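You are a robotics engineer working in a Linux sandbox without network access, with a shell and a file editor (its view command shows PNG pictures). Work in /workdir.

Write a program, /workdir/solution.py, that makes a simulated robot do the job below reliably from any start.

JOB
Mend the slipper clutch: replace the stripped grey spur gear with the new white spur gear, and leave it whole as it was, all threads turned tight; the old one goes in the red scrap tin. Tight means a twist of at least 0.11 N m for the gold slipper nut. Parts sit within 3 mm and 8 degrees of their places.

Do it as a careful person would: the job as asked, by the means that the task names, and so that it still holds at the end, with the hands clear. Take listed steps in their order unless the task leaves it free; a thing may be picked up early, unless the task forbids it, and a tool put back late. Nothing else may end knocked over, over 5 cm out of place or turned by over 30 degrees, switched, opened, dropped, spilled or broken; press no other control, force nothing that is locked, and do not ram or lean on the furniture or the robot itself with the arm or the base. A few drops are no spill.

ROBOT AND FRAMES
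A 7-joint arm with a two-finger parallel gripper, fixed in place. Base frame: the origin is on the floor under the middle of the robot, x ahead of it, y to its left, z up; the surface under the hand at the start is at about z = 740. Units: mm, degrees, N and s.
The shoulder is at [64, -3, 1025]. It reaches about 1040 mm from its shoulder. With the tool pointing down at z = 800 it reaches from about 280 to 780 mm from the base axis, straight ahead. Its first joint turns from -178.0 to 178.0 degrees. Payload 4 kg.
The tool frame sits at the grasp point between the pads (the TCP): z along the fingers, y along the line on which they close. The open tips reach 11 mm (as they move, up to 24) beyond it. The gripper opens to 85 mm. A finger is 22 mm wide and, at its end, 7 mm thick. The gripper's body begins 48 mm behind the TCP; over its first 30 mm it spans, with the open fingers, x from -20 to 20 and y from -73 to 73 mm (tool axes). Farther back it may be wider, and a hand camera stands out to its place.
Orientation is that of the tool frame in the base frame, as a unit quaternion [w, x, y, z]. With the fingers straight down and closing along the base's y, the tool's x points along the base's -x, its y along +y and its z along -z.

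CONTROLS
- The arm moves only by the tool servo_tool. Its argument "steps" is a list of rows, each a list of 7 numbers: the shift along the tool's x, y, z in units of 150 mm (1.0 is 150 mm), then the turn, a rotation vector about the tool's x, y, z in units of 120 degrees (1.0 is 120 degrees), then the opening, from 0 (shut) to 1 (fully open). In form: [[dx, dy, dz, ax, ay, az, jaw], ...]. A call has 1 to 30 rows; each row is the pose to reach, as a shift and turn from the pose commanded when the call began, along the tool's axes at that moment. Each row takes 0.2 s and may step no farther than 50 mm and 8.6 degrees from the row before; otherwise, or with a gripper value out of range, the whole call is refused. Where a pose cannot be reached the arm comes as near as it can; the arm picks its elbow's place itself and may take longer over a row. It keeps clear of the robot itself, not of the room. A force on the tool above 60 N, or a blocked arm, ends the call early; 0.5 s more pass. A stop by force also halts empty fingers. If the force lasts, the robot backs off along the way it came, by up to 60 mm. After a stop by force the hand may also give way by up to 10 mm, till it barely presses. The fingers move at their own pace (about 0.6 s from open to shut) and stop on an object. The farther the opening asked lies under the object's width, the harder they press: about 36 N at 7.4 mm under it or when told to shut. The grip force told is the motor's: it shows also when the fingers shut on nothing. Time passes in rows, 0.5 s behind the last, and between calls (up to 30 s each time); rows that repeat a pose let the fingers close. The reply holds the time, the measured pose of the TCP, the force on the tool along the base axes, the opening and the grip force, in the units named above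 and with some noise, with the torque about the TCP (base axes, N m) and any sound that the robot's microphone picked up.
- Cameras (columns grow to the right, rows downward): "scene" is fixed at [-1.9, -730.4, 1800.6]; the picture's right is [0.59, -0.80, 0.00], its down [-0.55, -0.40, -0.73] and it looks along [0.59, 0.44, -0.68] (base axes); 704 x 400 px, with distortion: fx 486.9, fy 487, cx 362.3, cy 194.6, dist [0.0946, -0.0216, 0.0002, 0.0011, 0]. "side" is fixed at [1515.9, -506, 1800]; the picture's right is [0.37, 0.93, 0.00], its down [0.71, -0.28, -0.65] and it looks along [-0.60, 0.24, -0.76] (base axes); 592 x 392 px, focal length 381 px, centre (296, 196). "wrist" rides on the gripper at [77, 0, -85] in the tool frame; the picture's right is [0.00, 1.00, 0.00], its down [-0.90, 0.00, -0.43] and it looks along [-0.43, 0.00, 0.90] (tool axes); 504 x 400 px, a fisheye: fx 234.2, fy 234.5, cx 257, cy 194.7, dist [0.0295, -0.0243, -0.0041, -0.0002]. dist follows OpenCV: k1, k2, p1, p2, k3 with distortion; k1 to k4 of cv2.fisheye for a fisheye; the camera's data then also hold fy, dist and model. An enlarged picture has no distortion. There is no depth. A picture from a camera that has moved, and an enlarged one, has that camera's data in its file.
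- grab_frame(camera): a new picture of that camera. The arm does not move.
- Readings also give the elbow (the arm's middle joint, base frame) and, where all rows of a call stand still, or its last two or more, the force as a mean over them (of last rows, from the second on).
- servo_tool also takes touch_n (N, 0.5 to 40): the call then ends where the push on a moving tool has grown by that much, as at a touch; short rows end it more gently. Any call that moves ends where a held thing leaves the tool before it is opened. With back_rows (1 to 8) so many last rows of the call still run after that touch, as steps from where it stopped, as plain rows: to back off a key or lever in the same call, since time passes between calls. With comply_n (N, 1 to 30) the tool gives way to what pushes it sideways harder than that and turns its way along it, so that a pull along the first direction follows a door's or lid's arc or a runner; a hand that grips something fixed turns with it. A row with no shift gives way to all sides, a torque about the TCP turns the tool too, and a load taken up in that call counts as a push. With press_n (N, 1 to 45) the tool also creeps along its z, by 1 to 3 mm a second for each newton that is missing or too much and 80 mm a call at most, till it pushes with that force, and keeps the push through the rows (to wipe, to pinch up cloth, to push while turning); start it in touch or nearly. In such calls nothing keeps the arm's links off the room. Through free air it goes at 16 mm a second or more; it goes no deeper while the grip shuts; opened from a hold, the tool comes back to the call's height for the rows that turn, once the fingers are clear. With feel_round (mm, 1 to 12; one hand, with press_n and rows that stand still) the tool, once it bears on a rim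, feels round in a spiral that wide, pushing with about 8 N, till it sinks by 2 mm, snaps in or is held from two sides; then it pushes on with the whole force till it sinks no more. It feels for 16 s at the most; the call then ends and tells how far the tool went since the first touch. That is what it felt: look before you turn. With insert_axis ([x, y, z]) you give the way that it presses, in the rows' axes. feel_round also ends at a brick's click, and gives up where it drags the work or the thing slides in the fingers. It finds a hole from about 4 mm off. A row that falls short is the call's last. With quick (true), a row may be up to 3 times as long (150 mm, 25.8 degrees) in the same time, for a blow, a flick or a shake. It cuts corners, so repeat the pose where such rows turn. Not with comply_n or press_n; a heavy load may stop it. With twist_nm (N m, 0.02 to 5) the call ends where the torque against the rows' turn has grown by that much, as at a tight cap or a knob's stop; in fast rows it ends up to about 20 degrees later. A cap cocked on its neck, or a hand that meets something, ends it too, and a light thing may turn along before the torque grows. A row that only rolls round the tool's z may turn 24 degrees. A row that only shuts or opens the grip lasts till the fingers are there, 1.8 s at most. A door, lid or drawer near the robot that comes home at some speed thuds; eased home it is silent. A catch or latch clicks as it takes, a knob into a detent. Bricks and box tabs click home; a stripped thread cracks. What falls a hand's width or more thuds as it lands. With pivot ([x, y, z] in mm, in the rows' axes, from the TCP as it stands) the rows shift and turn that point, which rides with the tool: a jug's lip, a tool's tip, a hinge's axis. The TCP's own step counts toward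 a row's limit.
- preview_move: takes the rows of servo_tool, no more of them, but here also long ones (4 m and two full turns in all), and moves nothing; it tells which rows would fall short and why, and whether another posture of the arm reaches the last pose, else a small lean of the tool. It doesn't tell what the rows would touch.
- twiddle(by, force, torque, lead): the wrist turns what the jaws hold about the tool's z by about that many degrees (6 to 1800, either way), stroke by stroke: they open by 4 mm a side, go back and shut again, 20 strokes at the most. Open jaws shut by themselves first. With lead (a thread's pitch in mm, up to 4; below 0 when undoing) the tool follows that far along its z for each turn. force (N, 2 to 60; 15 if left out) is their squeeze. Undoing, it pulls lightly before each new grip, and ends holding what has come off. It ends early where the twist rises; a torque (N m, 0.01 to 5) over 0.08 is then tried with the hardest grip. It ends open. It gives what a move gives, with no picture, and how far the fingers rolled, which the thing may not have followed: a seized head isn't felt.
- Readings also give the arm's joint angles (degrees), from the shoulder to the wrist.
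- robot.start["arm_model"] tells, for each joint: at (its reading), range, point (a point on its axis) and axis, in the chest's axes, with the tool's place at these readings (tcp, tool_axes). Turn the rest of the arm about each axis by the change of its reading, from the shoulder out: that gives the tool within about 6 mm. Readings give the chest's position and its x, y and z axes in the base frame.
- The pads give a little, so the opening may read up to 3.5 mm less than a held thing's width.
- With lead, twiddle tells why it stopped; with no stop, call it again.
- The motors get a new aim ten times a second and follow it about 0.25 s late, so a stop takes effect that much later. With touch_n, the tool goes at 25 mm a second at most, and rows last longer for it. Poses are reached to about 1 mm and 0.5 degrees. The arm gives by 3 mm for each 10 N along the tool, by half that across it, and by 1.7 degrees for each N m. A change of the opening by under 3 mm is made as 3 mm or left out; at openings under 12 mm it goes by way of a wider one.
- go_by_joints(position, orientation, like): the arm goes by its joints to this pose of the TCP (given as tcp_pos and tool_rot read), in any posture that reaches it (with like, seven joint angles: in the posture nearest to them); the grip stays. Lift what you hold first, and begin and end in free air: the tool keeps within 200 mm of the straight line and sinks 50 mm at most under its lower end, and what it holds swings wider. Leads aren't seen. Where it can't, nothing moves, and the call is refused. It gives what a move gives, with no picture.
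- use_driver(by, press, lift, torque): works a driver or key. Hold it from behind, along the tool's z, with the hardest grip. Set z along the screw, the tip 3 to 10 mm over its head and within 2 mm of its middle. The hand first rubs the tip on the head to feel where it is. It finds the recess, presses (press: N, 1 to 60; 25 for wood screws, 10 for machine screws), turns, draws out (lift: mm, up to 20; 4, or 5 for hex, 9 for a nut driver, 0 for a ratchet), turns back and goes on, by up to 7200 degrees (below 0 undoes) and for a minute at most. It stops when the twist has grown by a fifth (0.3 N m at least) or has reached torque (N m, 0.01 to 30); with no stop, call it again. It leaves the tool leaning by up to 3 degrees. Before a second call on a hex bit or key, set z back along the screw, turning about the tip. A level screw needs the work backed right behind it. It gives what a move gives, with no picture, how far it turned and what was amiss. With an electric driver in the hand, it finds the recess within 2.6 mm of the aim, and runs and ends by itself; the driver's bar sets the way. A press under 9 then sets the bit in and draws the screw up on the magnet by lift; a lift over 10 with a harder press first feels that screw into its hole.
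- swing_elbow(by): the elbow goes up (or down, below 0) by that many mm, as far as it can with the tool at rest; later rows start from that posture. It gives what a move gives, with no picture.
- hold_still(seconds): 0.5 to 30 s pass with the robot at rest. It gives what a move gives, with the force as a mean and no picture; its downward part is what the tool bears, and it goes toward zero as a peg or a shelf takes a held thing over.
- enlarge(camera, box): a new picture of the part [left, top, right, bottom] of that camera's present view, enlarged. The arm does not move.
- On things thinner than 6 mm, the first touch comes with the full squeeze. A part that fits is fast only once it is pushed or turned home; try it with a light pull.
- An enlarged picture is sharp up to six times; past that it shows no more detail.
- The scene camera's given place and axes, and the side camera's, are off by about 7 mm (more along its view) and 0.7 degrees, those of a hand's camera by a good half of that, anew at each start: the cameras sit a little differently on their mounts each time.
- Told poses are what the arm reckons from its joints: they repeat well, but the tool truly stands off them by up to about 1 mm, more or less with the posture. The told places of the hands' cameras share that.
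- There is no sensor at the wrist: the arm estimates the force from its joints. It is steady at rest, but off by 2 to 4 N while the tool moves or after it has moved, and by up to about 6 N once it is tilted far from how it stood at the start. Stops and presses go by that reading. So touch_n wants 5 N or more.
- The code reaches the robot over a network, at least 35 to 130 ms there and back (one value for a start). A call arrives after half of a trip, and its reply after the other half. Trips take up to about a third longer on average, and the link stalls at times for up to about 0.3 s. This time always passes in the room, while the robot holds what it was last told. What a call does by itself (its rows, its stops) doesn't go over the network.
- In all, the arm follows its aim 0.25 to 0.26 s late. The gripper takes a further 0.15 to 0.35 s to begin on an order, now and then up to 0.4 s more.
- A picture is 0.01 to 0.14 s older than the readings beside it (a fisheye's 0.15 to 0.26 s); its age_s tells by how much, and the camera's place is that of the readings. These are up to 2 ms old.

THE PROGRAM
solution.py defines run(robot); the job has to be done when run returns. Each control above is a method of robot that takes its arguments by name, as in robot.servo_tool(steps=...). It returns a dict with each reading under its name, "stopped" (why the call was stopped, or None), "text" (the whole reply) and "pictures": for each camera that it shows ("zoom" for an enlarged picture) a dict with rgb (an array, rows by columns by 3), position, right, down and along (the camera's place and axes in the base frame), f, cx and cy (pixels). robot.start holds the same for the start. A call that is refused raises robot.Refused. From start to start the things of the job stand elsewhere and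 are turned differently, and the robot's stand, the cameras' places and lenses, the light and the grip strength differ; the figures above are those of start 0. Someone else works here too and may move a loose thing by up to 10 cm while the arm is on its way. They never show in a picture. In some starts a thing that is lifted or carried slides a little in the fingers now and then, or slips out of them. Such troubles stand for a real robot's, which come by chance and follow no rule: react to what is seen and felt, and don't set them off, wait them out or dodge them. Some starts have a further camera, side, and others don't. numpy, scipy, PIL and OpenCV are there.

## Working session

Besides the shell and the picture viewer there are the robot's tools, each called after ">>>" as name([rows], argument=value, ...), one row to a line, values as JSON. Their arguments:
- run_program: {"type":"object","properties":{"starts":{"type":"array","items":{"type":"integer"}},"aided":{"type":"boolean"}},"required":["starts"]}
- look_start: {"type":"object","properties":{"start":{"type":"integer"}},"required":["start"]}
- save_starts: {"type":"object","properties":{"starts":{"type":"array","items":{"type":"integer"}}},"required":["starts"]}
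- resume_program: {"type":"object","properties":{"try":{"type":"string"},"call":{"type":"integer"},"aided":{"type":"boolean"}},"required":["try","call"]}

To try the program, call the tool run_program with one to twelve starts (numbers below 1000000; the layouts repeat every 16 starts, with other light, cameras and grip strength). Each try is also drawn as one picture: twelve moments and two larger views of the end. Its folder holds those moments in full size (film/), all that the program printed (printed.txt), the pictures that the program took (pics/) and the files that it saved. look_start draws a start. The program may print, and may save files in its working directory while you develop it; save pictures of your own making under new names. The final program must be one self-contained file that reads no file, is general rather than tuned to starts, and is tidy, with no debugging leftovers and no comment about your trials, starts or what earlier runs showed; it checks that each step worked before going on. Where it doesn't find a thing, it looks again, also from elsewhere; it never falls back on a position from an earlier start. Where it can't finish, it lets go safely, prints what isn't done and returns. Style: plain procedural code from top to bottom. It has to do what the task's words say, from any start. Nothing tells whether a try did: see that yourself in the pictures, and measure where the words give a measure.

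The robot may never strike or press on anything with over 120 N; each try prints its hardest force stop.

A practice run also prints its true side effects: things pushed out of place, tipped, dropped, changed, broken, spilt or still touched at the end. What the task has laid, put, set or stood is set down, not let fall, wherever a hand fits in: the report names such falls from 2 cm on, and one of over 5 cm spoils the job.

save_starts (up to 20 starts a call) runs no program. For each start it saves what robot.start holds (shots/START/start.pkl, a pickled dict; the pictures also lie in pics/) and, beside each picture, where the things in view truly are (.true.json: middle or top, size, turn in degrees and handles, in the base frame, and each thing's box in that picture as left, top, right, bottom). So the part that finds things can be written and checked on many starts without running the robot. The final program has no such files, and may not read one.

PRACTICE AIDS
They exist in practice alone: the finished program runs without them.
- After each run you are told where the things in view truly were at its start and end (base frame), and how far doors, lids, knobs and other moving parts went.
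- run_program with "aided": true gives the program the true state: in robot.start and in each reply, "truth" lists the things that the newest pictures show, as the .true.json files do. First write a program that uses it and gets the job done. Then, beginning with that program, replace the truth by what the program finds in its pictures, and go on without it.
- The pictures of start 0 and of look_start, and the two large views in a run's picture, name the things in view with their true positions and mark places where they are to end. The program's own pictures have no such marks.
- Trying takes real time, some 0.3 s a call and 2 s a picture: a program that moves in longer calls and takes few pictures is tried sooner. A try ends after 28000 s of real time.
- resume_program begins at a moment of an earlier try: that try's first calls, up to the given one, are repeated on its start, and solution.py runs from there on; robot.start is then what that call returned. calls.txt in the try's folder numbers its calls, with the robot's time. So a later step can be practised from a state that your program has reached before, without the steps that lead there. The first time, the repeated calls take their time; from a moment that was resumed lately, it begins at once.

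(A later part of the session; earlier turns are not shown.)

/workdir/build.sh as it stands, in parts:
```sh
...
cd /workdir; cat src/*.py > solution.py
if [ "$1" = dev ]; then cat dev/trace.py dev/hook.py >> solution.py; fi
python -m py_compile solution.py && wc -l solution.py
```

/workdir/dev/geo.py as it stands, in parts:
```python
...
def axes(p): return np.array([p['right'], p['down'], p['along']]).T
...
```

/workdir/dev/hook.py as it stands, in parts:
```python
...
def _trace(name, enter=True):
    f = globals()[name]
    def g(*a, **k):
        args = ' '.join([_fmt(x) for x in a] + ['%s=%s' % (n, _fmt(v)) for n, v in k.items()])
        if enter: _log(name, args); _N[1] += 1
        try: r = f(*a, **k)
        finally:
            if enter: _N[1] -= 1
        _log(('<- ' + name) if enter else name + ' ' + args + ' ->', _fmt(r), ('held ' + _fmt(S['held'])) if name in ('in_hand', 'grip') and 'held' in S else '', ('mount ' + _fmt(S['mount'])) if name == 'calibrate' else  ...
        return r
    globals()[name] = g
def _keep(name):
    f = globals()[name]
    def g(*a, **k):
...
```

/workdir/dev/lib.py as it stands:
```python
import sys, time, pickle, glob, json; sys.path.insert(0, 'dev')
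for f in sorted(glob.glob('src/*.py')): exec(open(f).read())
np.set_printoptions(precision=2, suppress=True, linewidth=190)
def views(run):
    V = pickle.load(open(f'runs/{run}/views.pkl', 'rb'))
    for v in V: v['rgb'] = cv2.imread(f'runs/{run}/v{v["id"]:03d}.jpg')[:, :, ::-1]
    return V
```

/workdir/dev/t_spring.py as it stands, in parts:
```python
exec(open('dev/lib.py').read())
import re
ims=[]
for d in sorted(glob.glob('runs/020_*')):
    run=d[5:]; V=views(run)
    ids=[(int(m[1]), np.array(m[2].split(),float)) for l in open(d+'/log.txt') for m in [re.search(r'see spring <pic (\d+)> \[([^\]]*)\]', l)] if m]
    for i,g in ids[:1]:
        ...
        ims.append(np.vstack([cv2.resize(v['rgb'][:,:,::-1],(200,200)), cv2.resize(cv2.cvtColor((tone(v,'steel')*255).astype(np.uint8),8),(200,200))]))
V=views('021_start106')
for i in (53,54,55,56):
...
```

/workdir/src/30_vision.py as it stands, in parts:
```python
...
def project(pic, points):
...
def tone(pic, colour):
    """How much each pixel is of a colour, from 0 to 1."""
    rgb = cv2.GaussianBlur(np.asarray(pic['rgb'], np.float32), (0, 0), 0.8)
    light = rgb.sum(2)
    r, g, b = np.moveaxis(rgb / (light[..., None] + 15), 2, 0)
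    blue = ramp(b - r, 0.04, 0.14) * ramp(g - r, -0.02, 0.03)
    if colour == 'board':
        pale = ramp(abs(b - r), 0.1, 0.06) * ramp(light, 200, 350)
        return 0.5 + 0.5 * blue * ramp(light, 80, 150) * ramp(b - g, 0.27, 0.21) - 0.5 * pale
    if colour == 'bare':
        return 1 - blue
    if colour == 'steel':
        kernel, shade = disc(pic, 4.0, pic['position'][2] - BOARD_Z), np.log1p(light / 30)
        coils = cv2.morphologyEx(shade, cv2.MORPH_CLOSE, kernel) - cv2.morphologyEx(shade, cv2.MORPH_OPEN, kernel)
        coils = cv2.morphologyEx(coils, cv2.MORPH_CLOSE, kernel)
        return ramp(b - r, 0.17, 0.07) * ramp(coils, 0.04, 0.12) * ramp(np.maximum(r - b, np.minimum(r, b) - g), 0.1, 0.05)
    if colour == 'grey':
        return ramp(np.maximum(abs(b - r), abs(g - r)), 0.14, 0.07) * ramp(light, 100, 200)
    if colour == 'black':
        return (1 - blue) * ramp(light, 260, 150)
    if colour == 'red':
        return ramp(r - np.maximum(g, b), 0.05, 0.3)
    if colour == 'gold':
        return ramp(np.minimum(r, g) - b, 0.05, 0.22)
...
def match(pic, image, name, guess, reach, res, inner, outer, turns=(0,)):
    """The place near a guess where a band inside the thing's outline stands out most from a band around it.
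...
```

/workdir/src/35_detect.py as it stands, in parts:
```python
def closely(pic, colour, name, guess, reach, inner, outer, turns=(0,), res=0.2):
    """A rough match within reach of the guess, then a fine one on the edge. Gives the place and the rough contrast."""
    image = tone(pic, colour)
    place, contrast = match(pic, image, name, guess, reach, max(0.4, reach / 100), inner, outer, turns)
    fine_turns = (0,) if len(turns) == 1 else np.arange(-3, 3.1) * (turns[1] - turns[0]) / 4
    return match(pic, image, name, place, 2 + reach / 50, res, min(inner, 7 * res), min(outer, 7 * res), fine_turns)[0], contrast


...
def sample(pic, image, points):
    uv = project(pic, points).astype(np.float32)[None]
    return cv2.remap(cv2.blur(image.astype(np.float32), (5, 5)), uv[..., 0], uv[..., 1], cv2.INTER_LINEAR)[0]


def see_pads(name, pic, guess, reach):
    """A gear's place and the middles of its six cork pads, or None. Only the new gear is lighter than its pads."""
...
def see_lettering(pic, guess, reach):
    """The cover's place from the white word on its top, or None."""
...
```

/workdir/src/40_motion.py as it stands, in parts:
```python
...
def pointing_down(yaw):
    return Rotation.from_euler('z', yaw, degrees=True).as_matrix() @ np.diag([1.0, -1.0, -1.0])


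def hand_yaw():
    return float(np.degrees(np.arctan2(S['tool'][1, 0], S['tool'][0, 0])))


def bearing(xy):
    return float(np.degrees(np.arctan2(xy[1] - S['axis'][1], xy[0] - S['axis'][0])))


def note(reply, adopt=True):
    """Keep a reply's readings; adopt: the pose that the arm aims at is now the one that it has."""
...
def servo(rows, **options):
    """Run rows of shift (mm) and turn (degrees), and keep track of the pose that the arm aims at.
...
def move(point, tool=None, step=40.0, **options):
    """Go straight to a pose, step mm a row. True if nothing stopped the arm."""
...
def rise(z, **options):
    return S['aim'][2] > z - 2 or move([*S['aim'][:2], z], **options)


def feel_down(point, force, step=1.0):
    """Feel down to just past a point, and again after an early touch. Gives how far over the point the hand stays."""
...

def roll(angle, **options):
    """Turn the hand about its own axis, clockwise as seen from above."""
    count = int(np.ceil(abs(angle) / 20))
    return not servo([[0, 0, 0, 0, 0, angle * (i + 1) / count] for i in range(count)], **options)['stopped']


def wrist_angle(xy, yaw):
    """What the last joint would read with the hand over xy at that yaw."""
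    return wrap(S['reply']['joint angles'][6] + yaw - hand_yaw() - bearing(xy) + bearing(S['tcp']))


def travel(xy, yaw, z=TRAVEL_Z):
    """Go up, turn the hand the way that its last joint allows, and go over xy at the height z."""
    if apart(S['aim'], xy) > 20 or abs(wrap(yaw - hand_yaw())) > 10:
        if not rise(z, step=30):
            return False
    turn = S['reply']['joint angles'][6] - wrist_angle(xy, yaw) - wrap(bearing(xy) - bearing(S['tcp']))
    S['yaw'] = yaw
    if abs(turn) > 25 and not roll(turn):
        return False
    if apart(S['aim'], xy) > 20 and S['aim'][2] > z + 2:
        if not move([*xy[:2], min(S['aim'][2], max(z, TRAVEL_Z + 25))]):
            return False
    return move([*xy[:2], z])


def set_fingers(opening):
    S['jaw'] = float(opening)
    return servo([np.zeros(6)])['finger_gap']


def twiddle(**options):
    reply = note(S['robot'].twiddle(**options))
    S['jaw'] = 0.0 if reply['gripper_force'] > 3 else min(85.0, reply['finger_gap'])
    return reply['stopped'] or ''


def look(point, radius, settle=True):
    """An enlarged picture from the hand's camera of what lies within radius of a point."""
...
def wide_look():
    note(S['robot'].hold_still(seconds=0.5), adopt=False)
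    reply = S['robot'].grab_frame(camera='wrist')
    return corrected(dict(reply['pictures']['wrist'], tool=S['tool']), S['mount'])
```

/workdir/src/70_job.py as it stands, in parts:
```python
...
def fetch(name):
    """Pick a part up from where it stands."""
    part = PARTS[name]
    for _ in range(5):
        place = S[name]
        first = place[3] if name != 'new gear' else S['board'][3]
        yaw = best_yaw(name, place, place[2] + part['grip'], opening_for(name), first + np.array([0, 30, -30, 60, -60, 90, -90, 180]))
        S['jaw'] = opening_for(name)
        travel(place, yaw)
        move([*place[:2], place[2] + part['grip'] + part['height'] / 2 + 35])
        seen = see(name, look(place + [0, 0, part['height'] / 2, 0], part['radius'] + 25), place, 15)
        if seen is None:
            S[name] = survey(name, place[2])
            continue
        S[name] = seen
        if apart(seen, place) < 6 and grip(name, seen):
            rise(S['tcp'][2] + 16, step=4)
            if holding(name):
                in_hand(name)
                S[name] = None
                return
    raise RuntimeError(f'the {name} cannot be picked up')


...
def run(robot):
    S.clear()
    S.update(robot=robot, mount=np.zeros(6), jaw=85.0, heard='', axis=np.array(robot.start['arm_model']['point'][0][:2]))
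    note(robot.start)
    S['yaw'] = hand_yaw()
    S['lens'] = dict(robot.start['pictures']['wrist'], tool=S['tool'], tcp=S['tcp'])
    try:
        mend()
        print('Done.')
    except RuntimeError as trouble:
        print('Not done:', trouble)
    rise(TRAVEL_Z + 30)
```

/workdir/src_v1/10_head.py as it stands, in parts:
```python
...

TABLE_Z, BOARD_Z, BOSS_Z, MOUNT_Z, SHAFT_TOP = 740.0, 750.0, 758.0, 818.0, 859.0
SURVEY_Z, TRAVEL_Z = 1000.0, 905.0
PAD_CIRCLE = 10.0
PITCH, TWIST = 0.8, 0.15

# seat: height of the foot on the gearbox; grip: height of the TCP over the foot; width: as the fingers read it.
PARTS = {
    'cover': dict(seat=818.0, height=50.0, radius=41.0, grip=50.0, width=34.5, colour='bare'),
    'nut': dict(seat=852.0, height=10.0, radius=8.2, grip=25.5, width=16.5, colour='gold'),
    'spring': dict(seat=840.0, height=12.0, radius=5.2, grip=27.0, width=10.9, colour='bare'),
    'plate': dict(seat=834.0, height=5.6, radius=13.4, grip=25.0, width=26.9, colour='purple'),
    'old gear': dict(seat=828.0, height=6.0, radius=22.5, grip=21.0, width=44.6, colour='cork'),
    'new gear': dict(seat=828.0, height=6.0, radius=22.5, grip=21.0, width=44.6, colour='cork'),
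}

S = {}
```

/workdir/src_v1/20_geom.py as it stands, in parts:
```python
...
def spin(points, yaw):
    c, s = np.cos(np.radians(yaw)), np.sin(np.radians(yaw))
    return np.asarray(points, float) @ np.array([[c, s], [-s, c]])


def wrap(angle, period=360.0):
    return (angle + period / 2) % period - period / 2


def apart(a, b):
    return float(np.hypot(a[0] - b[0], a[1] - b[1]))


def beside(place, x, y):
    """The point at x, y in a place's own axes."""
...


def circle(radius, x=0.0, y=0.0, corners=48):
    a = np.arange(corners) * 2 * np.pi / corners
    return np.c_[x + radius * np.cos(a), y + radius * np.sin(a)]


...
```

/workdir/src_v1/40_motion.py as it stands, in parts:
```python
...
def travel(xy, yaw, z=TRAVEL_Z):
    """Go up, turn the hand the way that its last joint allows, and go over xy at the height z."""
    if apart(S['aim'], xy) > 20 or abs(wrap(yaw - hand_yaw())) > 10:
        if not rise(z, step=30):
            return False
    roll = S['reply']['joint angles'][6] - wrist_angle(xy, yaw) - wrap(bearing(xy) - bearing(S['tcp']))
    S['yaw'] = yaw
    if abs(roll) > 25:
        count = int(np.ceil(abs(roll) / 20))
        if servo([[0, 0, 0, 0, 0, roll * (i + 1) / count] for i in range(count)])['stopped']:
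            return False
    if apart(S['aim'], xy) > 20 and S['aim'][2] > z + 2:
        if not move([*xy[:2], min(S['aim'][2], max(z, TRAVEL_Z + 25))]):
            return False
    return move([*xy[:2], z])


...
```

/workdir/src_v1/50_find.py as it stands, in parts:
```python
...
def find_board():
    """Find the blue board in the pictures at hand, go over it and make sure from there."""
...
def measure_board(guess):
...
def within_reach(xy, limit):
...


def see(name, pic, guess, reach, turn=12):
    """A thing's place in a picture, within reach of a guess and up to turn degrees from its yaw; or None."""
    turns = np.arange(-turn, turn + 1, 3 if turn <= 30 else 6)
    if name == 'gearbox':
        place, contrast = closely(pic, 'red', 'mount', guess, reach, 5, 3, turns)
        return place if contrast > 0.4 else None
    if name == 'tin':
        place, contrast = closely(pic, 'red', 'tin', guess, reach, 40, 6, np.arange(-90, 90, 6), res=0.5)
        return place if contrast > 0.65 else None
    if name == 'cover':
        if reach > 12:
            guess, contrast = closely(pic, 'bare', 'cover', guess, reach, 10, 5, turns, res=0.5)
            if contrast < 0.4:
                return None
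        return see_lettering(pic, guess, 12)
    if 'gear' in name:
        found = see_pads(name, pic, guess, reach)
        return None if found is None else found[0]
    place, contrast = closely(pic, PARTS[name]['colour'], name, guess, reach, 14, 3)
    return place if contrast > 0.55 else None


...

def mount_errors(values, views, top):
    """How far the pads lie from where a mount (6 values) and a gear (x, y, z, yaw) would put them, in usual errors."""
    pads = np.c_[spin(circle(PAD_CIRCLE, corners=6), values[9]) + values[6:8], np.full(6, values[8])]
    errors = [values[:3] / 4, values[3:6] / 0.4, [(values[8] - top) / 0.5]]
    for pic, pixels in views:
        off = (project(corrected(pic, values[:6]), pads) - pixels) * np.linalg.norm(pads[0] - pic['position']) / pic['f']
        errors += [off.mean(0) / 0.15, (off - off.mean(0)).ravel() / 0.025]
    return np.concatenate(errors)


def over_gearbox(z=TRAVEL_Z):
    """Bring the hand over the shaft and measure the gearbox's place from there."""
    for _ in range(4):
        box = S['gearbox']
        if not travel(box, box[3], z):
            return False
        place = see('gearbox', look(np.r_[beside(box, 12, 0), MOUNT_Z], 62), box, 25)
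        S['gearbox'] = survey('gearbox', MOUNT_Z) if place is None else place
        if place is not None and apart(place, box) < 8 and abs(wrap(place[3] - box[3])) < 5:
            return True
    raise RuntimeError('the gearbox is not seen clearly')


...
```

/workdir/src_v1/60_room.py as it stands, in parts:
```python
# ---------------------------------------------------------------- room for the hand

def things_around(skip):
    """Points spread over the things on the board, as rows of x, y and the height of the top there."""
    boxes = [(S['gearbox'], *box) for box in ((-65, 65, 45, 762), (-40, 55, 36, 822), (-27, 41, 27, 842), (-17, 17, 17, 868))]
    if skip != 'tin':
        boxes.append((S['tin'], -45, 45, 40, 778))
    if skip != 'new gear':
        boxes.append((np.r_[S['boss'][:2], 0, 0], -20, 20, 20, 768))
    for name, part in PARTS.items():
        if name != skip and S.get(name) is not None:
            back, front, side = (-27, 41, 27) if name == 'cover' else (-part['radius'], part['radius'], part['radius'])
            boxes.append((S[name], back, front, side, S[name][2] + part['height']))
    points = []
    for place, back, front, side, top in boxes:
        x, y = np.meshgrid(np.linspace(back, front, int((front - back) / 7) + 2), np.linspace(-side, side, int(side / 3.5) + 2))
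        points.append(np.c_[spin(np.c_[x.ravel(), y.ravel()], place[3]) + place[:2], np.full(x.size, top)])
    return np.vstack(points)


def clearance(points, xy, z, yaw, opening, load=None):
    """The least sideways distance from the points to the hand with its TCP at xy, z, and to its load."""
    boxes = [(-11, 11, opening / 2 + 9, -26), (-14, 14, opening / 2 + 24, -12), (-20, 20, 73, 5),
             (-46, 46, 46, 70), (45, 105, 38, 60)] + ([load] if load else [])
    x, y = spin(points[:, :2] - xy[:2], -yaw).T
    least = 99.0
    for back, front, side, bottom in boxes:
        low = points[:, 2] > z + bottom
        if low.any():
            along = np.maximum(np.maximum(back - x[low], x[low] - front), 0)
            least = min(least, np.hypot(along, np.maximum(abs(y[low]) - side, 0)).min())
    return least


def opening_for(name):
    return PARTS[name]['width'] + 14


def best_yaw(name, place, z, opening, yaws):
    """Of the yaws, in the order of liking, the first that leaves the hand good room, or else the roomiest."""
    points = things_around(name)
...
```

View /workdir/m.png

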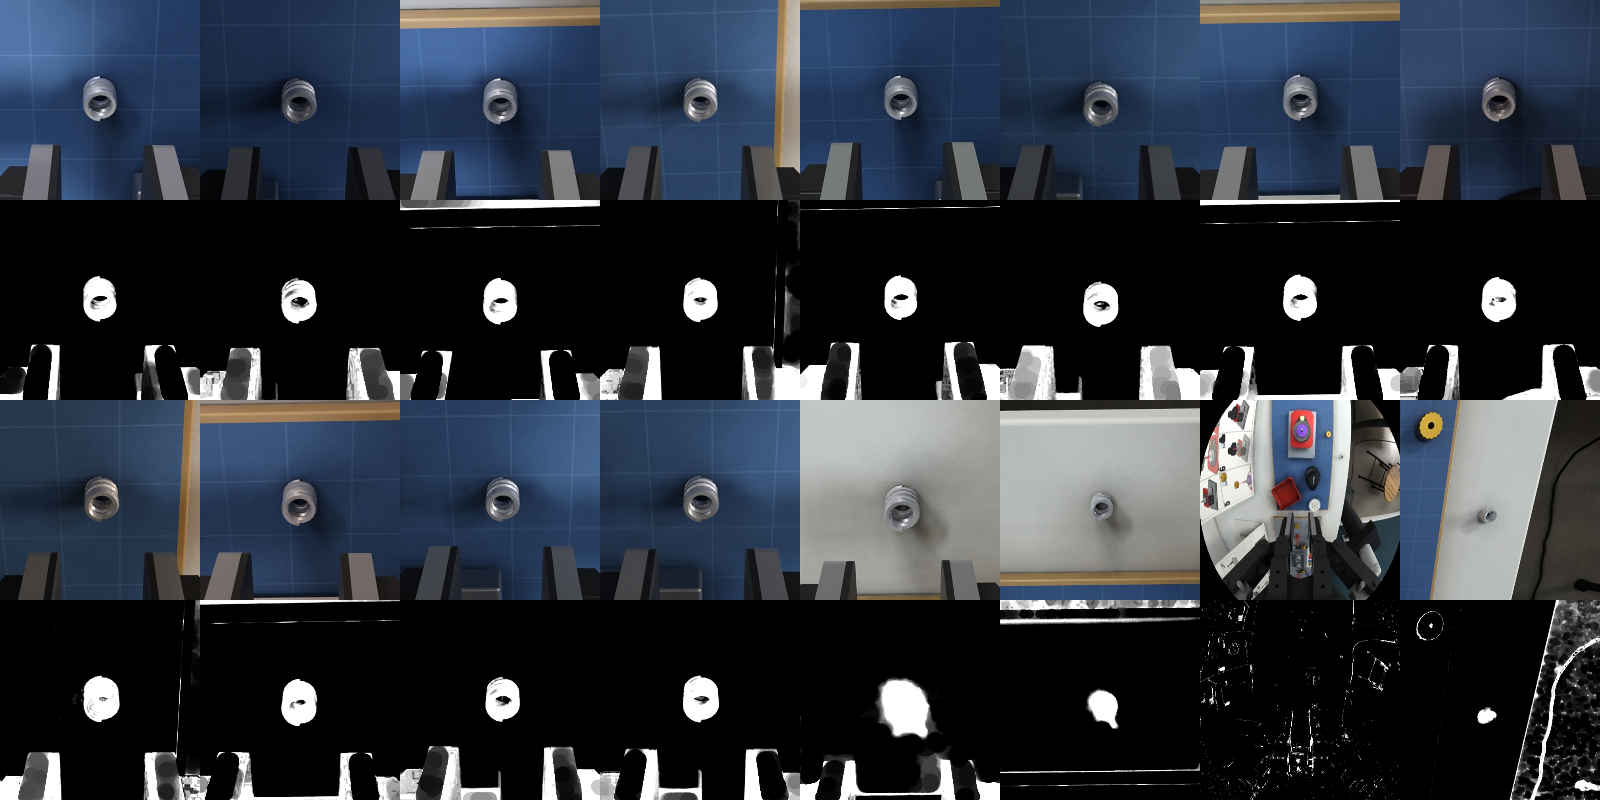

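```bash
cd /workdir && cat > dev/t_spring2.py <<'EOF'
import re,sys
exec(open('dev/lib.py').read())
src=open('src/30_vision.py').read()
D=[]
for d in sorted(glob.glob('runs/020_*')):
    run=d[5:]; V=views(run)
    ids=[(int(m[1]), np.array(m[2].split(),float)) for l in open(d+'/log.txt') for m in [re.search(r'see spring <pic (\d+)> \[([^\]]*)\]', l)] if m]
    D+= [(V[i],g) for i,g in ids[:1]]
W=views('021_start106')
for lo,hi,mn in ((.04,.12,3),(.1,.25,5),(.15,.35,5)):
  exec(src.replace('0.04, 0.12',f'{lo}, {hi}').replace('max(3,',f'max({mn},'))
  for r,h in ((5.2,12),(5.5,12),(5.5,13),(5.7,13)):
    PARTS['spring'].update(radius=r,height=h)
    R=[(lambda b:(*spin(b[0][:2]-g[:2],-g[3]),b[1], match(v,tone(v,'steel'),'spring',b[0],1,.2,1,1)[1]))(closely(v,'steel','spring',g,15,14,3)) for v,g in D]; R=np.array(R)
    T=[(lambda b:np.r_[b[0][:2]-[594,-117],b[1]])(closely(W[i],'steel','spring',np.array([594,-117,740,-135.]),15,14,3)) for i in (53,54,55,56)]
    print(lo,hi,mn,r,h,R.mean(0),R.std(0)[:2],R[:,2].min().round(2),*T)
EOF
python dev/t_spring2.py
```

```text
0.04 0.12 3 5.2 12 [0.67 0.16 0.79 0.55] [0.49 0.22] 0.71 [-1.48 -3.02  0.55] [-1.76  0.32  0.69] [-0.53  0.79  0.31] [-0.39  0.55  0.77]
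0.04 0.12 3 5.5 12 [-0.35  0.31  0.72  0.42] [0.75 0.2 ] 0.65 [-1.95  0.47  0.6 ] [-1.65 -0.08  0.74] [-0.82  0.93  0.28] [-0.66  0.46  0.74]
0.04 0.12 3 5.5 13 [-0.31  0.32  0.69  0.41] [0.89 0.2 ] 0.63 [-2.14  0.03  0.63] [-1.8  -0.27  0.74] [-0.4   1.17  0.27] [-0.68  0.44  0.72]
0.04 0.12 3 5.7 13 [-0.74  0.41  0.66  0.35] [0.4  0.24] 0.6 [-2.04 -0.27  0.68] [-1.71 -0.51  0.76] [0.98 3.1  0.26] [-0.9   0.17  0.69]
0.1 0.25 5 5.2 12 [0.69 0.16 0.78 0.55] [0.49 0.22] 0.71 [-1.8  -0.59  0.78] [-1.8  -0.51  0.82] [3.14 0.11 0.35] [-0.59  0.43  0.49]
0.1 0.25 5 5.5 12 [-0.36  0.31  0.72  0.42] [0.73 0.2 ] 0.65 [-1.65 -0.83  0.8 ] [-1.68 -0.56  0.79] [3.51 0.17 0.32] [-0.86  0.11  0.45]
0.1 0.25 5 5.5 13 [-0.57  0.28  0.69  0.41] [0.43 0.24] 0.63 [-1.91 -1.03  0.78] [-2.37 -1.11  0.77] [3.95 0.4  0.31] [-0.76 -0.01  0.44]
0.1 0.25 5 5.7 13 [-0.17  0.5   0.66  0.35] [1.23 0.18] 0.6 [-1.28 -0.63  0.79] [-2.66 -1.4   0.75] [4.2  0.37 0.3 ] [-0.91 -0.26  0.42]
0.15 0.35 5 5.2 12 [0.72 0.16 0.78 0.54] [0.51 0.22] 0.71 [-1.9  -0.85  0.8 ] [-2.24 -1.01  0.71] [ 3.57 -0.16  0.21] [-1.37  0.94  0.3 ]
0.15 0.35 5 5.5 12 [-0.35  0.32  0.72  0.41] [0.73 0.2 ] 0.65 [-1.16 -0.45  0.79] [-2.59 -1.51  0.65] [ 3.8  -0.11  0.19] [-1.73  1.29  0.27]
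0.15 0.35 5 5.5 13 [-0.56  0.31  0.69  0.4 ] [0.43 0.23] 0.63 [-1.03 -0.42  0.77] [-2.84 -1.79  0.64] [3.8  0.77 0.19] [-1.69  1.44  0.26]
0.15 0.35 5 5.7 13 [-0.44  0.46  0.65  0.34] [0.97 0.19] 0.6 [-0.79 -0.33  0.74] [-3.   -2.    0.61] [1.92 2.64 0.17] [-2.05  1.6   0.25]
```

```bash
cd /workdir && sed -i 's/for lo,hi,mn in .*/for lo,hi,mn in ((.07,.2,5),):/; s/for r,h in .*/for r,h in ((5.2,12),(5.2,11),(5.2,10),(5.0,12),(5.0,11),(5.0,10),(4.8,11)):/' dev/t_spring2.py && python dev/t_spring2.py
```

```text
0.07 0.2 5 5.2 12 [0.67 0.16 0.78 0.55] [0.49 0.22] 0.71 [-1.85 -0.02  0.72] [-1.71 -0.3   0.8 ] [2.9  0.16 0.49] [-0.54  0.51  0.63]
0.07 0.2 5 5.2 11 [0.32 0.16 0.82 0.64] [0.42 0.23] 0.75 [-1.58  0.43  0.7 ] [-1.59 -0.11  0.8 ] [ 2.45 -0.04  0.5 ] [-0.61  0.43  0.65]
0.07 0.2 5 5.2 10 [-0.01  0.21  0.85  0.75] [0.43 0.24] 0.77 [-1.29  0.83  0.68] [-1.45  0.01  0.78] [ 2.03 -0.22  0.52] [-0.63  0.29  0.67]
0.07 0.2 5 5.0 12 [0.7  0.19 0.82 0.65] [0.41 0.23] 0.74 [-1.83  0.25  0.68] [-1.69 -0.2   0.78] [2.53 0.27 0.52] [-0.43  0.58  0.65]
0.07 0.2 5 5.0 11 [0.31 0.23 0.85 0.75] [0.43 0.24] 0.78 [-1.52  0.83  0.66] [-1.64  0.03  0.78] [2.08 0.07 0.53] [-0.49  0.44  0.67]
0.07 0.2 5 5.0 10 [0.02 0.27 0.87 0.79] [0.42 0.26] 0.79 [-1.33 -2.15  0.62] [-1.48  0.3   0.77] [ 1.57 -0.03  0.54] [-0.49  0.36  0.68]
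0.07 0.2 5 4.8 11 [0.29 0.32 0.86 0.75] [0.43 0.26] 0.78 [-1.4  -2.39  0.61] [-1.75  0.39  0.74] [1.74 0.19 0.56] [-0.31  0.46  0.68]
```

```bash
cd /workdir && python - <<'EOF'
s = open('src/30_vision.py').read()
s = s.replace('0.04, 0.12', '0.07, 0.2').replace('max(3,', 'max(5,')
s = s.replace("""    if colour == 'bare':
        return 1 - blue
""", "")
open('src/30_vision.py','w').write(s)

s = open('src/10_head.py').read()
a = s.index("TABLE_Z, BOARD_Z")
s = s[:a] + '''TABLE_Z, BOARD_Z, BOSS_Z, MOUNT_Z, SHAFT_TOP = 740.0, 750.0, 758.0, 818.0, 859.0
SURVEY_Z, TRAVEL_Z = 1000.0, 905.0
FINGER_LENGTH, PAD_CIRCLE = 24.5, 10.0
PITCH, TWIST = 0.8, 0.16

# seat: height of the foot on the gearbox; grip: height of the TCP over the foot; width: as the fingers read it.
PARTS = {
    'cover': dict(seat=818.0, height=50.0, radius=41.0, grip=50.0, width=34.5, colour='black'),
    'nut': dict(seat=852.0, height=10.0, radius=8.2, grip=25.5, width=16.5, colour='gold'),
    'spring': dict(seat=840.0, height=10.5, radius=5.0, grip=27.0, width=10.9, colour='steel'),
    'plate': dict(seat=834.0, height=5.6, radius=13.4, grip=25.0, width=26.9, colour='purple'),
    'old gear': dict(seat=828.0, height=6.0, radius=22.5, grip=21.0, width=44.6, colour='grey'),
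    'new gear': dict(seat=828.0, height=6.0, radius=22.5, grip=21.0, width=44.6, colour='grey'),
}

# Boxes as (x, y, half length, half width, top). In the blue board's axes: its two bosses and its pin, the grey board
# beside it and the leaflet that leans away behind it. In the gearbox's axes: its base, mount, gears and shaft.
BOSS = (-212, -48)
FIXTURES = ((*BOSS, 11, 11, 760), (212, -48, 14, 14, 760), (111, 15, 8, 8, 785), (-320, 0, 50, 110, 770),
            (0, 130, 330, 0, 775), (0, 150, 330, 0, 830), (0, 175, 330, 0, 900))
GEARBOX = ((0, 0, 65, 45, 762), (8, 0, 48, 36, 822), (7, 0, 34, 27, 842), (0, 0, 17, 17, 868))

S = {}


'''
open('src/10_head.py','w').write(s)

s = open('src/20_geom.py').read()
s = s.replace('''def circle(''', '''def seen_from(place, xy):
    """A point in a place's own axes."""
    return spin(np.asarray(xy[:2]) - place[:2], -place[3])


def grid(place, x, y, half_length, half_width, z):
    """Points about 7 mm apart on a level oblong that is given in a place's own axes."""
    xs, ys = np.meshgrid(*(middle + np.linspace(-half, half, int(half / 3.5) + 2) for middle, half in ((x, half_length), (y, half_width))))
    return np.c_[spin(np.c_[xs.ravel(), ys.ravel()], place[3]) + place[:2], np.full(xs.size, z)]


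def circle(''')
open('src/20_geom.py','w').write(s)

s = open('src/40_motion.py').read()
s = s.replace("""    S['jaw'] = 0.0 if reply""", """    S['yaw'] = hand_yaw()
    S['jaw'] = 0.0 if reply""")
a = s.index("def roll("); b = s.index("def wrist_angle(")
s = s[:a] + '''def feel_round():
    """Let the held part feel for the shaft. True once the shaft is in its hole."""
    return 'two sides' in (servo([np.zeros(6)] * 2, press_n=8, feel_round=5)['stopped'] or '')


''' + s[b:]
s = s.replace("""    turn = S['reply']['joint angles'][6]""", """    roll = S['reply']['joint angles'][6]""")
s = s.replace("""    if abs(turn) > 25 and not roll(turn):
        return False
""", """    count = int(np.ceil(abs(roll) / 20))
    if count > 1 and servo([[0, 0, 0, 0, 0, roll * (i + 1) / count] for i in range(count)])['stopped']:
        return False
""")
open('src/40_motion.py','w').write(s)

s = open('src/50_find.py').read()
a = s.index("def see(name"); b = s.index("def mount_errors")
s = s[:a] + '''def level(xy):
    """The height of what a loose thing at xy stands on."""
    x, y = seen_from(S['board'], xy)
    if apart((x, y), BOSS) < 12:
        return BOSS_Z
    return BOARD_Z if abs(y) < 110 and (abs(x) < 240 or x < -270) else TABLE_Z


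def see(name, pic, guess, reach):
    """A thing's place in a picture, within reach of a guess; or None."""
    if name == 'gearbox':
        place, contrast = closely(pic, 'red', 'mount', guess, reach, 5, 3, np.arange(-12, 13, 3))
        covered = sample(pic, tone(pic, 'red'), grid(place, 0, 0, 12, 12, MOUNT_Z)).mean() < 0.3
        return place if contrast > 0.4 and covered else None
    if name == 'tin':
        place, contrast = closely(pic, 'red', 'tin', guess, reach, 14, 6, np.arange(-90, 90, 6), res=0.5)
        return place if contrast > 0.6 else None
    if name == 'cover':
        return see_lettering(pic, guess, reach)
    if 'gear' in name:
        found = see_pads(name, pic, guess, reach)
        return None if found is None else found[0]
    place, contrast = closely(pic, PARTS[name]['colour'], name, guess, reach, 14, 3)
    return place if contrast > 0.55 else None


def likely_pixels(name, pic):
    """Where a thing may show in a picture: the gearbox mid-board, a loose thing on the table around it."""
    def hull(*points):
        return cv2.convexHull(project(pic, np.vstack(points)).astype(np.int32))

    mask = np.zeros(pic['rgb'].shape[:2], np.uint8)
    if name == 'gearbox':
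        return cv2.fillConvexPoly(mask, hull(grid(S['board'], 0, 0, 130, 110, MOUNT_Z)), 1)
    small = name in ('nut', 'spring', 'plate')
    cv2.fillConvexPoly(mask, hull(grid(S['board'], 0, -35, 265, 170, BOARD_Z) if small else grid(S['board'], -50, -10, 340, 210, BOARD_Z)), 1)
    return cv2.fillConvexPoly(mask, hull(grid(S['gearbox'], 8, 0, 48, 36, MOUNT_Z), grid(S['gearbox'], 0, 0, 17, 17, 868)), 0)


def survey(name, near=None):
    """Look for a thing from high up: first over a point near which it should be, then from other sides. Or None."""
    board = S['board']
    shape, colour, radius, turns = {
        'gearbox': ('mount', 'red', 52, np.arange(-40, 41, 8)),
        'tin': ('tin', 'red', 60, np.arange(-90, 90, 10)),
        'cover': ('cover', 'black', 41, np.arange(-180, 180, 15)),
    }.get(name) or (name, PARTS[name]['colour'], PARTS[name]['radius'], (0,))
    z = MOUNT_Z if name == 'gearbox' else BOARD_Z
    spots = [beside(board, x, y) for x, y in ((-110, 0), (0, -60), (-200, -70), (-130, 60), (110, -60), (60, 60), (-60, -140))]
    for xy in spots if near is None else [near, *spots]:
        travel(within_reach(xy, 610), board[3], SURVEY_Z)
        pic = wide_look()
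        image = tone(pic, colour) * likely_pixels(name, pic)
        for _ in range(5):
            guess, contrast = match(pic, image, shape, [*S['tcp'][:2], z, board[3]], 220, 1.2, 5 if name == 'gearbox' else 40, 5, turns)
            if contrast < 0.28:
                break
            u, v = project(pic, guess[:3]).astype(int).tolist()
            cv2.circle(image, (u, v), int(0.8 * radius * pic['f'] / (pic['position'][2] - z)) + 3, 0.0, -1)
            guess[2] = z if name in ('gearbox', 'tin') else level(guess)
            place = see(name, look(guess, radius + 30, settle=False), guess, 15)
            if place is not None:
                return place
    return None


def find(name, near=None):
    S[name] = survey(name, near)
    if S[name] is None:
        raise RuntimeError(f'the {name} is not found')


def calibrate():
    """Measure how the hand's camera sits on its mount, from the new gear's pads seen from several sides."""
    for _ in range(3):
        find('new gear')
        gear = S['new gear']
        low = gear[2] + 60 if apart(gear, S['gearbox']) > 160 else TRAVEL_Z
        views = []
        for x, y, z, turn in ((0, 0, TRAVEL_Z + 10, 0), (-40, 45, low + 50, 0), (0, 0, low, -70), (0, 0, low, 0), (0, 0, low, 110)):
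            S['yaw'] = S['board'][3] + turn
            point = [*(gear[:2] + spin([x, y], S['board'][3])), z]
            move(point) if views else travel(point, S['yaw'], z)
            pic = look(gear, 42)
            found = see_pads('new gear', pic, gear, 25)
            if found is None:
                break
            gear[3] = found[0][3]
            if not views:
                gear = found[0]
            views.append((pic, project(pic, found[1])))
        else:
            top = gear[2] + PARTS['new gear']['height']
            fit = least_squares(mount_errors, np.r_[np.zeros(6), gear[:2], top, gear[3]], args=(views, top))
            if np.sqrt(np.mean(fit.fun ** 2)) < 3:
                S['mount'] = fit.x[:6]
                S['new gear'] = np.array([fit.x[6], fit.x[7], gear[2], fit.x[9]])
                return
    raise RuntimeError('the new gear is not seen clearly')


''' + s[b:]
a = s.index("def over_gearbox")
s = s[:a] + '''def over_gearbox(z=TRAVEL_Z + 10):
    """Bring the hand over the shaft and measure the gearbox's place from there. False if the arm was stopped."""
    for _ in range(4):
        box = S['gearbox']
        if not travel(box, box[3], z):
            return False
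        place = see('gearbox', look(np.r_[beside(box, 12, 0), MOUNT_Z], 62), box, 25)
        if place is None:
            find('gearbox')
            continue
        S['gearbox'] = place
        if apart(place, box) < 8 and abs(wrap(place[3] - box[3])) < 5:
            return True
    raise RuntimeError('the gearbox is not seen clearly')


def on_shaft(name):
    """Where a part belongs."""
    box = S['gearbox']
    return np.array([box[0], box[1], PARTS[name]['seat'], box[3]])


def off_seat(name):
    """How far from its place on the shaft a part is seen; one that sits high is seen off to the side."""
    over_gearbox()
    place = on_shaft(name)
    pic = look(place + [0, 0, PARTS[name]['height'], 0], 38, settle=False)
    if name == 'spring':
        seen, contrast = match(pic, 1 - tone(pic, 'purple'), name, place, 3, 0.2, 2, 2)
        seen = seen if contrast > 0.35 else None
    else:
        seen = see(name, pic, place, 10)
    return np.inf if seen is None else apart(seen, place)


'''
open('src/50_find.py','w').write(s)

open('src/60_room.py','w').write('''# ---------------------------------------------------------------- room for the hand

def footprint(name):
    """A part's middle along its own x, and its half length and half width."""
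    return (7, 34, 27) if name == 'cover' else (0, PARTS[name]['radius'], PARTS[name]['radius'])


def things_around(skip):
    """Points spread over the tops of all things but one."""
    points = [grid(S['board'], *box) for box in FIXTURES] + [grid(S['gearbox'], *box) for box in GEARBOX]
    points += [grid(place, 0, 0, 25, 25, 800) for place in S['blocked']]
    if skip != 'tin':
        points.append(grid(S['tin'], 0, 0, 45, 40, 778))
    for name, part in PARTS.items():
        if name != skip and S.get(name) is not None:
            x, half_length, half_width = footprint(name)
            points.append(grid(S[name], x, 0, half_length, half_width, S[name][2] + part['height']))
    return np.vstack(points)


def clearance(points, xy, z, yaw, opening, load=None):
    """The least sideways distance from the points to the hand with its TCP at xy, z, and to its load.

    The boxes (x, half length, half width, bottom over the TCP): fingertips, fingers, knuckles, wrist and camera.
    """
    boxes = [(0, 11, opening / 2 + 9, -26), (0, 14, opening / 2 + 24, -12), (0, 20, 73, 5), (0, 46, 46, 70), (75, 30, 38, 60)]
    x, y = spin(points[:, :2] - xy[:2], -yaw).T
    least = 99.0
    for middle, half_length, half_width, bottom in boxes + ([load] if load else []):
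        high = points[:, 2] > z + bottom
        if high.any():
            gaps = np.maximum([abs(x[high] - middle) - half_length, abs(y[high]) - half_width], 0)
            least = min(least, np.hypot(*gaps).min())
    return least


def opening_for(name):
    return PARTS[name]['width'] + 14


def best_yaw(name, place, z, opening, yaws):
    """Of the yaws, in the order of liking, the first that leaves the hand good room, or else the roomiest."""
    points = things_around(name)
    points = points[np.linalg.norm(points[:, :2] - place[:2], axis=1) > opening / 2 - 7]
    yaws = [yaw for yaw in yaws if abs(wrist_angle(place, yaw)) < 165]
    room = [min(clearance(points, place, z, yaw, opening), 8) for yaw in yaws]
    return yaws[int(np.argmax(room))]


def parking(name):
    """A free place on the board for a part, within reach and near the gearbox; its yaw is that of the hand."""
    board = S['board']
    points = things_around(name)
    middle, half_length, half_width = footprint(name)
    load = (middle, half_length + 4, half_width + 4, -99)
    limit = max(apart(S['gearbox'], S['axis']), 680)
    busy = [S['tin']] + ([] if S.get('new gear') is None else [S['new gear']])
    best, best_worth = None, -np.inf
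    for x in range(-200, 101, 6):
        for y in range(-90, 91, 6):
            for turn in (0, -90, 90, 180):
                place = np.array([*beside(board, x, y), BOARD_Z, board[3] + turn])
                corners = spin([[middle - half_length, half_width], [middle + half_length, -half_width]], turn) + [x, y]
                worth = (0.04 * min(*(apart(place, other) for other in busy), 70 + half_length) - 0.02 * np.hypot(x, y)
                         - 0.01 * abs(turn) - 0.03 * max(x, 0) - 0.02 * max(y, 0))
                if (worth + 12 > best_worth and abs(corners[:, 1]).max() < 100 and 340 < apart(place, S['axis']) < limit
                        and abs(wrist_angle(place, place[3])) < 160):
                    room = clearance(points, place, BOARD_Z + PARTS[name]['grip'], place[3], opening_for(name), load)
                    if room > 2 and worth + min(room, 12) > best_worth:
                        best, best_worth = place, worth + min(room, 12)
    if best is None:
        raise RuntimeError(f'there is no room for the {name}')
    return best


''')
open('src/70_job.py','w').write('''# ---------------------------------------------------------------- holding parts

def holding(name):
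    return S['jaw'] == 0 and abs(S['reply']['finger_gap'] - PARTS[name]['width']) < 3.5


def carry_z(name):
    return max(TRAVEL_Z, SHAFT_TOP + 18 + PARTS[name]['grip'])


def grip(name, place):
    """Close the fingers on a part, and remember how it sits in them, as a place in the hand's axes."""
    S['jaw'] = opening_for(name)
    z = place[2] + PARTS[name]['grip']
    move([*place[:2], z + 28], step=25)
    for step in (5, 2):
        if S['tcp'][2] > z + 3:
            move([*place[:2], z], step=step, touch_n=12)
    if S['tcp'][2] < z + 3:
        set_fingers(0)
    if not holding(name):
        set_fingers(opening_for(name))
        return False
    S['held'] = np.array([seen_from([*S['tcp'], hand_yaw()], place)[0], 0, place[2] - S['tcp'][2], wrap(place[3] - hand_yaw())])
    return True


def check_hold(name):
    """Whether the part is still held. If so, measure how far it has turned and slid along the fingers.

    The camera looks in at a slant, so a part that has slid up or down is seen ahead of its place or behind it.
    """
    if not holding(name):
        return False
    if name != 'spring':
        hand, held = np.r_[S['tcp'], hand_yaw()], S['held']
        guess = np.r_[beside(hand, held[0], 0), hand[2:] + held[2:]]
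        pic = look(guess + [0, 0, PARTS[name]['height'], 0], 32, settle=False)
        seen = see(name, pic, guess, 8)
        if seen is not None:
            eye, depth = seen_from(hand, pic['position'])[0], pic['position'][2] - guess[2] - PARTS[name]['height']
            held[2] += depth * (1 - (eye - held[0]) / (eye - seen_from(hand, seen)[0]))
            held[3] = wrap(seen[3] - hand[3])
    return True


def tcp_for(place):
    """Where the TCP has to be for the held part to be at a place."""
    return np.r_[place[:2] - spin(S['held'][:2], S['yaw']), place[2] - S['held'][2]]


def let_go(name, spare=9):
    set_fingers(PARTS[name]['width'] + spare)
    rise(S['tcp'][2] + 30, step=6)


def take_off(name):
    """Take a part off the shaft."""
    S['jaw'] = opening_for(name)
    if not (over_gearbox() and grip(name, on_shaft(name))):
        return False
    if name == 'nut':
        if not any('come off' in twiddle(by=-1800, lead=-PITCH, force=30) for _ in range(4)):
            return False
        S['held'][0] = seen_from([*S['tcp'], hand_yaw()], S['gearbox'])[0]
    return rise(carry_z(name) - 10, step=4, touch_n=30) and holding(name)


def fetch(name):
    """Pick a part up from where it lies; where it has gone from there, look for it."""
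    part = PARTS[name]
    turns = [0, 180, 30, -30, 60, -60, 90, -90, 120, -120, 150, -150]
    for _ in range(6):
        place = S[name]
        first = S['board'][3] if 'gear' in name else place[3]
        yaw = best_yaw(name, place, place[2] + part['grip'], opening_for(name), first + np.array(turns))
        S['jaw'] = opening_for(name)
        if not (travel(place, yaw) and move([*place[:2], place[2] + part['grip'] + 45])):
            continue
        seen = see(name, look(place + [0, 0, part['height'] / 2, 0], part['radius'] + 25), place, 15)
        if seen is None:
            find(name, place)
            continue
        S[name] = np.r_[seen[:2], level(seen), seen[3]]
        if np.linalg.norm(S[name][:3] - place[:3]) > 6:
            continue
        if grip(name, seen) and rise(S['tcp'][2] + 16, step=4) and holding(name):
            S[name] = None
            return True
        turns = turns[2:] + turns[:2]
    raise RuntimeError(f'the {name} cannot be picked up')


# ---------------------------------------------------------------- putting parts down

def park(name):
    """Set the held part down on a free place of the board."""
    for _ in range(4):
        place = parking(name)
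        if not (travel(place, place[3], carry_z(name)) and move(tcp_for(place) + [0, 0, 55]) and holding(name)):
            return False
        note(S['robot'].hold_still(seconds=0.5), adopt=False)
        check_hold(name)
        point = tcp_for(place)
        move(point + [0, 0, 8], step=5, touch_n=12)
        high = feel_down(point, 5)
        if not holding(name):
            return False
        if high < 5:
            let_go(name)
            rise(point[2] + 45)
            place[3] += S['held'][3]
            S[name] = see(name, look(place + [0, 0, PARTS[name]['height'] / 2, 0], PARTS[name]['radius'] + 25), place, 15)
            return S[name] is not None
        S['blocked'].append(place)
    raise RuntimeError(f'the {name} cannot be set down')


def over_tin():
    """Bring the hand beside the tin, with the fingers along its length, and measure it. Gives the picture, or None."""
    for _ in range(4):
        tin = S['tin']
        yaws = tin[3] + 90 + np.array([0, 180, 20, -20, 160, 200, 35, -35, 145, 215])
        yaws = sorted(yaws, key=lambda yaw: abs(wrap(yaw - tin[3] - 90, 180)) + abs(wrap(yaw - S['board'][3])) / 20)
        yaw = best_yaw('tin', tin, 776, 50, yaws)
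        if not travel(tin[:2] - spin([45, 0], yaw), yaw):
            return None
        pic = look(tin + [0, 0, 15, 0], 105)
        seen = see('tin', pic, tin, 40)
        if seen is None:
            find('tin', tin)
            continue
        S['tin'] = seen
        if apart(seen, tin) < 10 and abs(wrap(seen[3] - tin[3], 180)) < 12:
            return pic
    raise RuntimeError('the tin is not seen clearly')


def in_tin(name):
    if over_tin() is None:
        return False
    floor = S['tin'] + [0, 0, 4, 0]
    return see(name, look(floor, 50, settle=False), floor, 22) is not None


def scrap(name):
    """Lay the held part in the tin."""
    if over_tin() is None or not check_hold(name):
        return False
    point = tcp_for(np.r_[S['tin'][:2], TABLE_Z + 4])
    move(point + [0, 0, 70])
    move(point + [0, 0, 40], step=15)
    high = feel_down(point, 5, step=1.5)
    if high > 22 or not holding(name):
        return False
    let_go(name, 5)
    return in_tin(name)


def slide_on(name):
    """Slide the held part down the shaft to its seat."""
    if not (over_gearbox(carry_z(name)) and check_hold(name)):
        return False
    place = on_shaft(name)
    if name == 'new gear':
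        S['yaw'] = place[3] - wrap(S['held'][3], 60)
    point = tcp_for(place)
    move(point + [0, 0, SHAFT_TOP + 8 - place[2]], step=10)
    for _ in range(3):
        if feel_down(point, 8, step=2) < 2 or not holding(name):
            break
        feel_round()
        point[:2] = S['tcp'][:2]
    if S['tcp'][2] > point[2] + 5 or not holding(name):
        return False
    let_go(name)
    return off_seat(name) < 1.8


def screw_on(name):
    """Feel the held nut onto the shaft's tip and turn it till two goes running end at the twist asked for."""
    if not (over_gearbox(carry_z(name)) and check_hold(name)):
        return False
    tip = tcp_for(np.r_[S['gearbox'][:2], SHAFT_TOP])
    move(tip + [0, 0, 7], step=10)
    feel_down(tip - [0, 0, 4], 5)
    if not (holding(name) and feel_round() and holding(name)):
        return False
    tight = 0
    for _ in range(7):
        why = twiddle(by=1080, lead=PITCH, force=30, torque=TWIST)
        tight = tight + 1 if 'torque' in why else 0
        if tight == 2 or 'nothing' in why:
            break
    let_go(name)
    return tight == 2 and off_seat(name) < 1.4


def snap_on(name):
    """Set the held cover on its rim, and push on its top with shut fingers till it is heard to snap home."""
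    if not (over_gearbox(carry_z(name)) and check_hold(name)):
        return False
    place = on_shaft(name)
    S.update(yaw=place[3] - S['held'][3], heard='')
    point = tcp_for(place)
    move(point + [0, 0, 48], step=10)
    move(point + [0, 0, 10], step=4, touch_n=8)
    if feel_down(point, 6) > 5 or not holding(name):
        return False
    let_go(name, 14)
    if off_seat(name) > 4:
        return False
    set_fingers(0)
    top = np.r_[beside(S['gearbox'], 3, 0), place[2] + PARTS[name]['height'] + FINGER_LENGTH]
    move(top + [0, 0, 8], step=10)
    feel_down(top, 5)
    for force in (30, 38, 45):
        if 'snap' not in S['heard']:
            servo([np.zeros(6)] * 12, press_n=force)
    move(S['aim'] + [0, 0, 35], step=10)
    S['jaw'] = opening_for(name)
    return off_seat(name) < 2 and 'snap' in S['heard']


# ---------------------------------------------------------------- the job

def bring(name, put):
    """Take a part up and put it where it has to go. After a miss, set it down afresh or find it, and try again.

    S[name] is the place where a part lies loose, and None while it is on the shaft or in the hand.
    """
    S['part'] = name
    for attempt in range(4):
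        if attempt:
            near = S['tcp'].copy()
            rise(carry_z(name) + 10, step=5, touch_n=30)
            if not (holding(name) and park(name)):
                S['jaw'] = opening_for(name)
                S[name] = None if off_seat(name) < 5 else survey(name, near)
        if (take_off(name) if S.get(name) is None else fetch(name)) and put(name):
            return
    raise RuntimeError(f'the {name} does not get to its place')


def get_bearings():
    find_board()
    find('gearbox')
    calibrate()
    measure_board(S['board'])
    find('gearbox')
    find('tin')


def leave():
    """Set down what is held, and take the hand clear."""
    name = S.get('part')
    try:
        if name and holding(name):
            rise(carry_z(name), step=5, touch_n=30)
            park(name)
    except (RuntimeError, S['robot'].Refused) as trouble:
        print('Not set down:', trouble)
    move([*S['aim'][:2], max(S['aim'][2], TRAVEL_Z + 35)], step=15)


def run(robot):
    S.clear()
    S.update(robot=robot, mount=np.zeros(6), jaw=85.0, heard='', blocked=[], axis=np.array(robot.start['arm_model']['point'][0][:2]))
    note(robot.start)
    S['yaw'] = hand_yaw()
    S['lens'] = dict(robot.start['pictures']['wrist'], tool=S['tool'], tcp=S['tcp'])
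    steps = [('cover', park), ('nut', park), ('spring', park), ('plate', park), ('old gear', scrap),
             ('new gear', slide_on), ('plate', slide_on), ('spring', slide_on), ('nut', screw_on), ('cover', snap_on)]
    try:
        get_bearings()
        while steps:
            bring(*steps[0])
            del steps[0]
        if not in_tin('old gear'):
            find('old gear', S['tin'])
            bring('old gear', scrap)
        print('Done.')
    except (RuntimeError, robot.Refused) as trouble:
        print(f'Not done: {trouble}. Left to do:', ', '.join(f'{name} ({put.__name__})' for name, put in steps) or 'old gear (scrap)')
    leave()
''')
open('dev/trace.py','w').write('''
_TRACE_IN = ('find_board', 'survey', 'calibrate', 'over_gearbox', 'off_seat', 'grip', 'check_hold', 'take_off', 'park', 'fetch', 'scrap', 'slide_on', 'screw_on', 'snap_on', 'in_tin', 'feel_down', 'feel_round', 'twiddle', 'leave')
_TRACE_OUT = ('see', 'closely', 'parking', 'best_yaw')
''')
s=open('dev/hook.py').read()
s=s.replace("('in_hand', 'grip')","('check_hold', 'grip')").replace("    globals()[name] = g\ndef _keep","    g.__name__ = name; globals()[name] = g\ndef _keep")
open('dev/hook.py','w').write(s)
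EOF
cat > dev/t_park.py <<'EOF'
exec(open('dev/lib.py').read())
rng=np.random.default_rng(1)
L=[((704,-21,-45),None),((383,-462,-90),None),((433,-562,-90),None),((668,14,-45),None),((739,-56,-45),None),((704,50,-45),None),((433,-412,-90),None),((562,433,0),None)]
tins=[(-130,50,20),(-188,62,0),(-135,68,5),(-150,45,70),(-90,-115,5),(-160,40,30),(-130,-30,40),(-120,0,0)]
ims=[]
for (bx,by,byaw),_ in L[::2]+L[-1:]:
  row=[]
  for tx,ty,tt in tins:
    S.clear(); B=np.array([bx,by,750,byaw],float)
    S.update(board=B,gearbox=B+[0,0,68,0],tin=np.r_[beside(B,tx,ty),750,byaw+tt],blocked=[],axis=np.array([64.,-3]),tcp=np.r_[B[:2],905],tool=pointing_down(byaw))
    S['reply']={'joint angles':[0]*6+[byaw-bearing(B)]}; S['new gear']=np.r_[beside(B,-212,-48),758,byaw]
    im=np.full((160,230,3),255,np.uint8); px=lambda p:(int((seen_from(B,p)[0]+260)/1.8),int((130-seen_from(B,p)[1])/1.8))
    for p in things_around(''): cv2.circle(im,px(p),1,(150,150,150),-1)
    out=[]; t=time.time()
    for n in ('cover','nut','spring','plate'):
        try: p=parking(n)
        except RuntimeError: out.append('NONE'); continue
        x,hl,hw=footprint(n); r=clearance(things_around(n),p,750+PARTS[n]['grip'],p[3],opening_for(n),(x,hl+4,hw+4,-99))
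        S[n]=p; out.append('%.0f'%r); cv2.circle(im,px(p),int(hw/1.8),(0,0,255),1); cv2.line(im,px(p),px(beside(p,30,0)),(255,0,0),1)
    t=time.time()-t
    y=best_yaw('tin',S['tin'],776,50,S['tin'][3]+90+np.array([0,180,20,-20,160,200,35,-35,145,215])); out.append('t%.0f'%clearance(things_around('tin'),S['tin'],776,y,50))
    for n in ('new gear','plate','spring','nut','cover'):
        p=S[n]; y=best_yaw(n,p,p[2]+PARTS[n]['grip'],opening_for(n),p[3]+np.array([0,180,30,-30,60,-60,90,-90,120,-120,150,-150])); out.append('%.0f'%wrap(y-p[3])); S[n]=None
    cv2.putText(im,' '.join(out),(2,150),0,.38,(0,0,0),1); row.append(im)
  ims.append(np.hstack(row)); print(t)
cv2.imwrite('m.png',np.vstack(ims))
EOF
python dev/t_park.py
```

```text
3.010502338409424
2.2838428020477295Traceback (most recent call last):
  File "/workdir/dev/t_park.py", line 23, in <module>
    p=S[n]; y=best_yaw(n,p,p[2]+PARTS[n]['grip'],opening_for(n),p[3]+np.array([0,180,30,-30,60,-60,90,-90,120,-120,150,-150])); out.append('%.0f'%wrap(y-p[3])); S[n]=None
      ~^^^
KeyError: 'plate'
```

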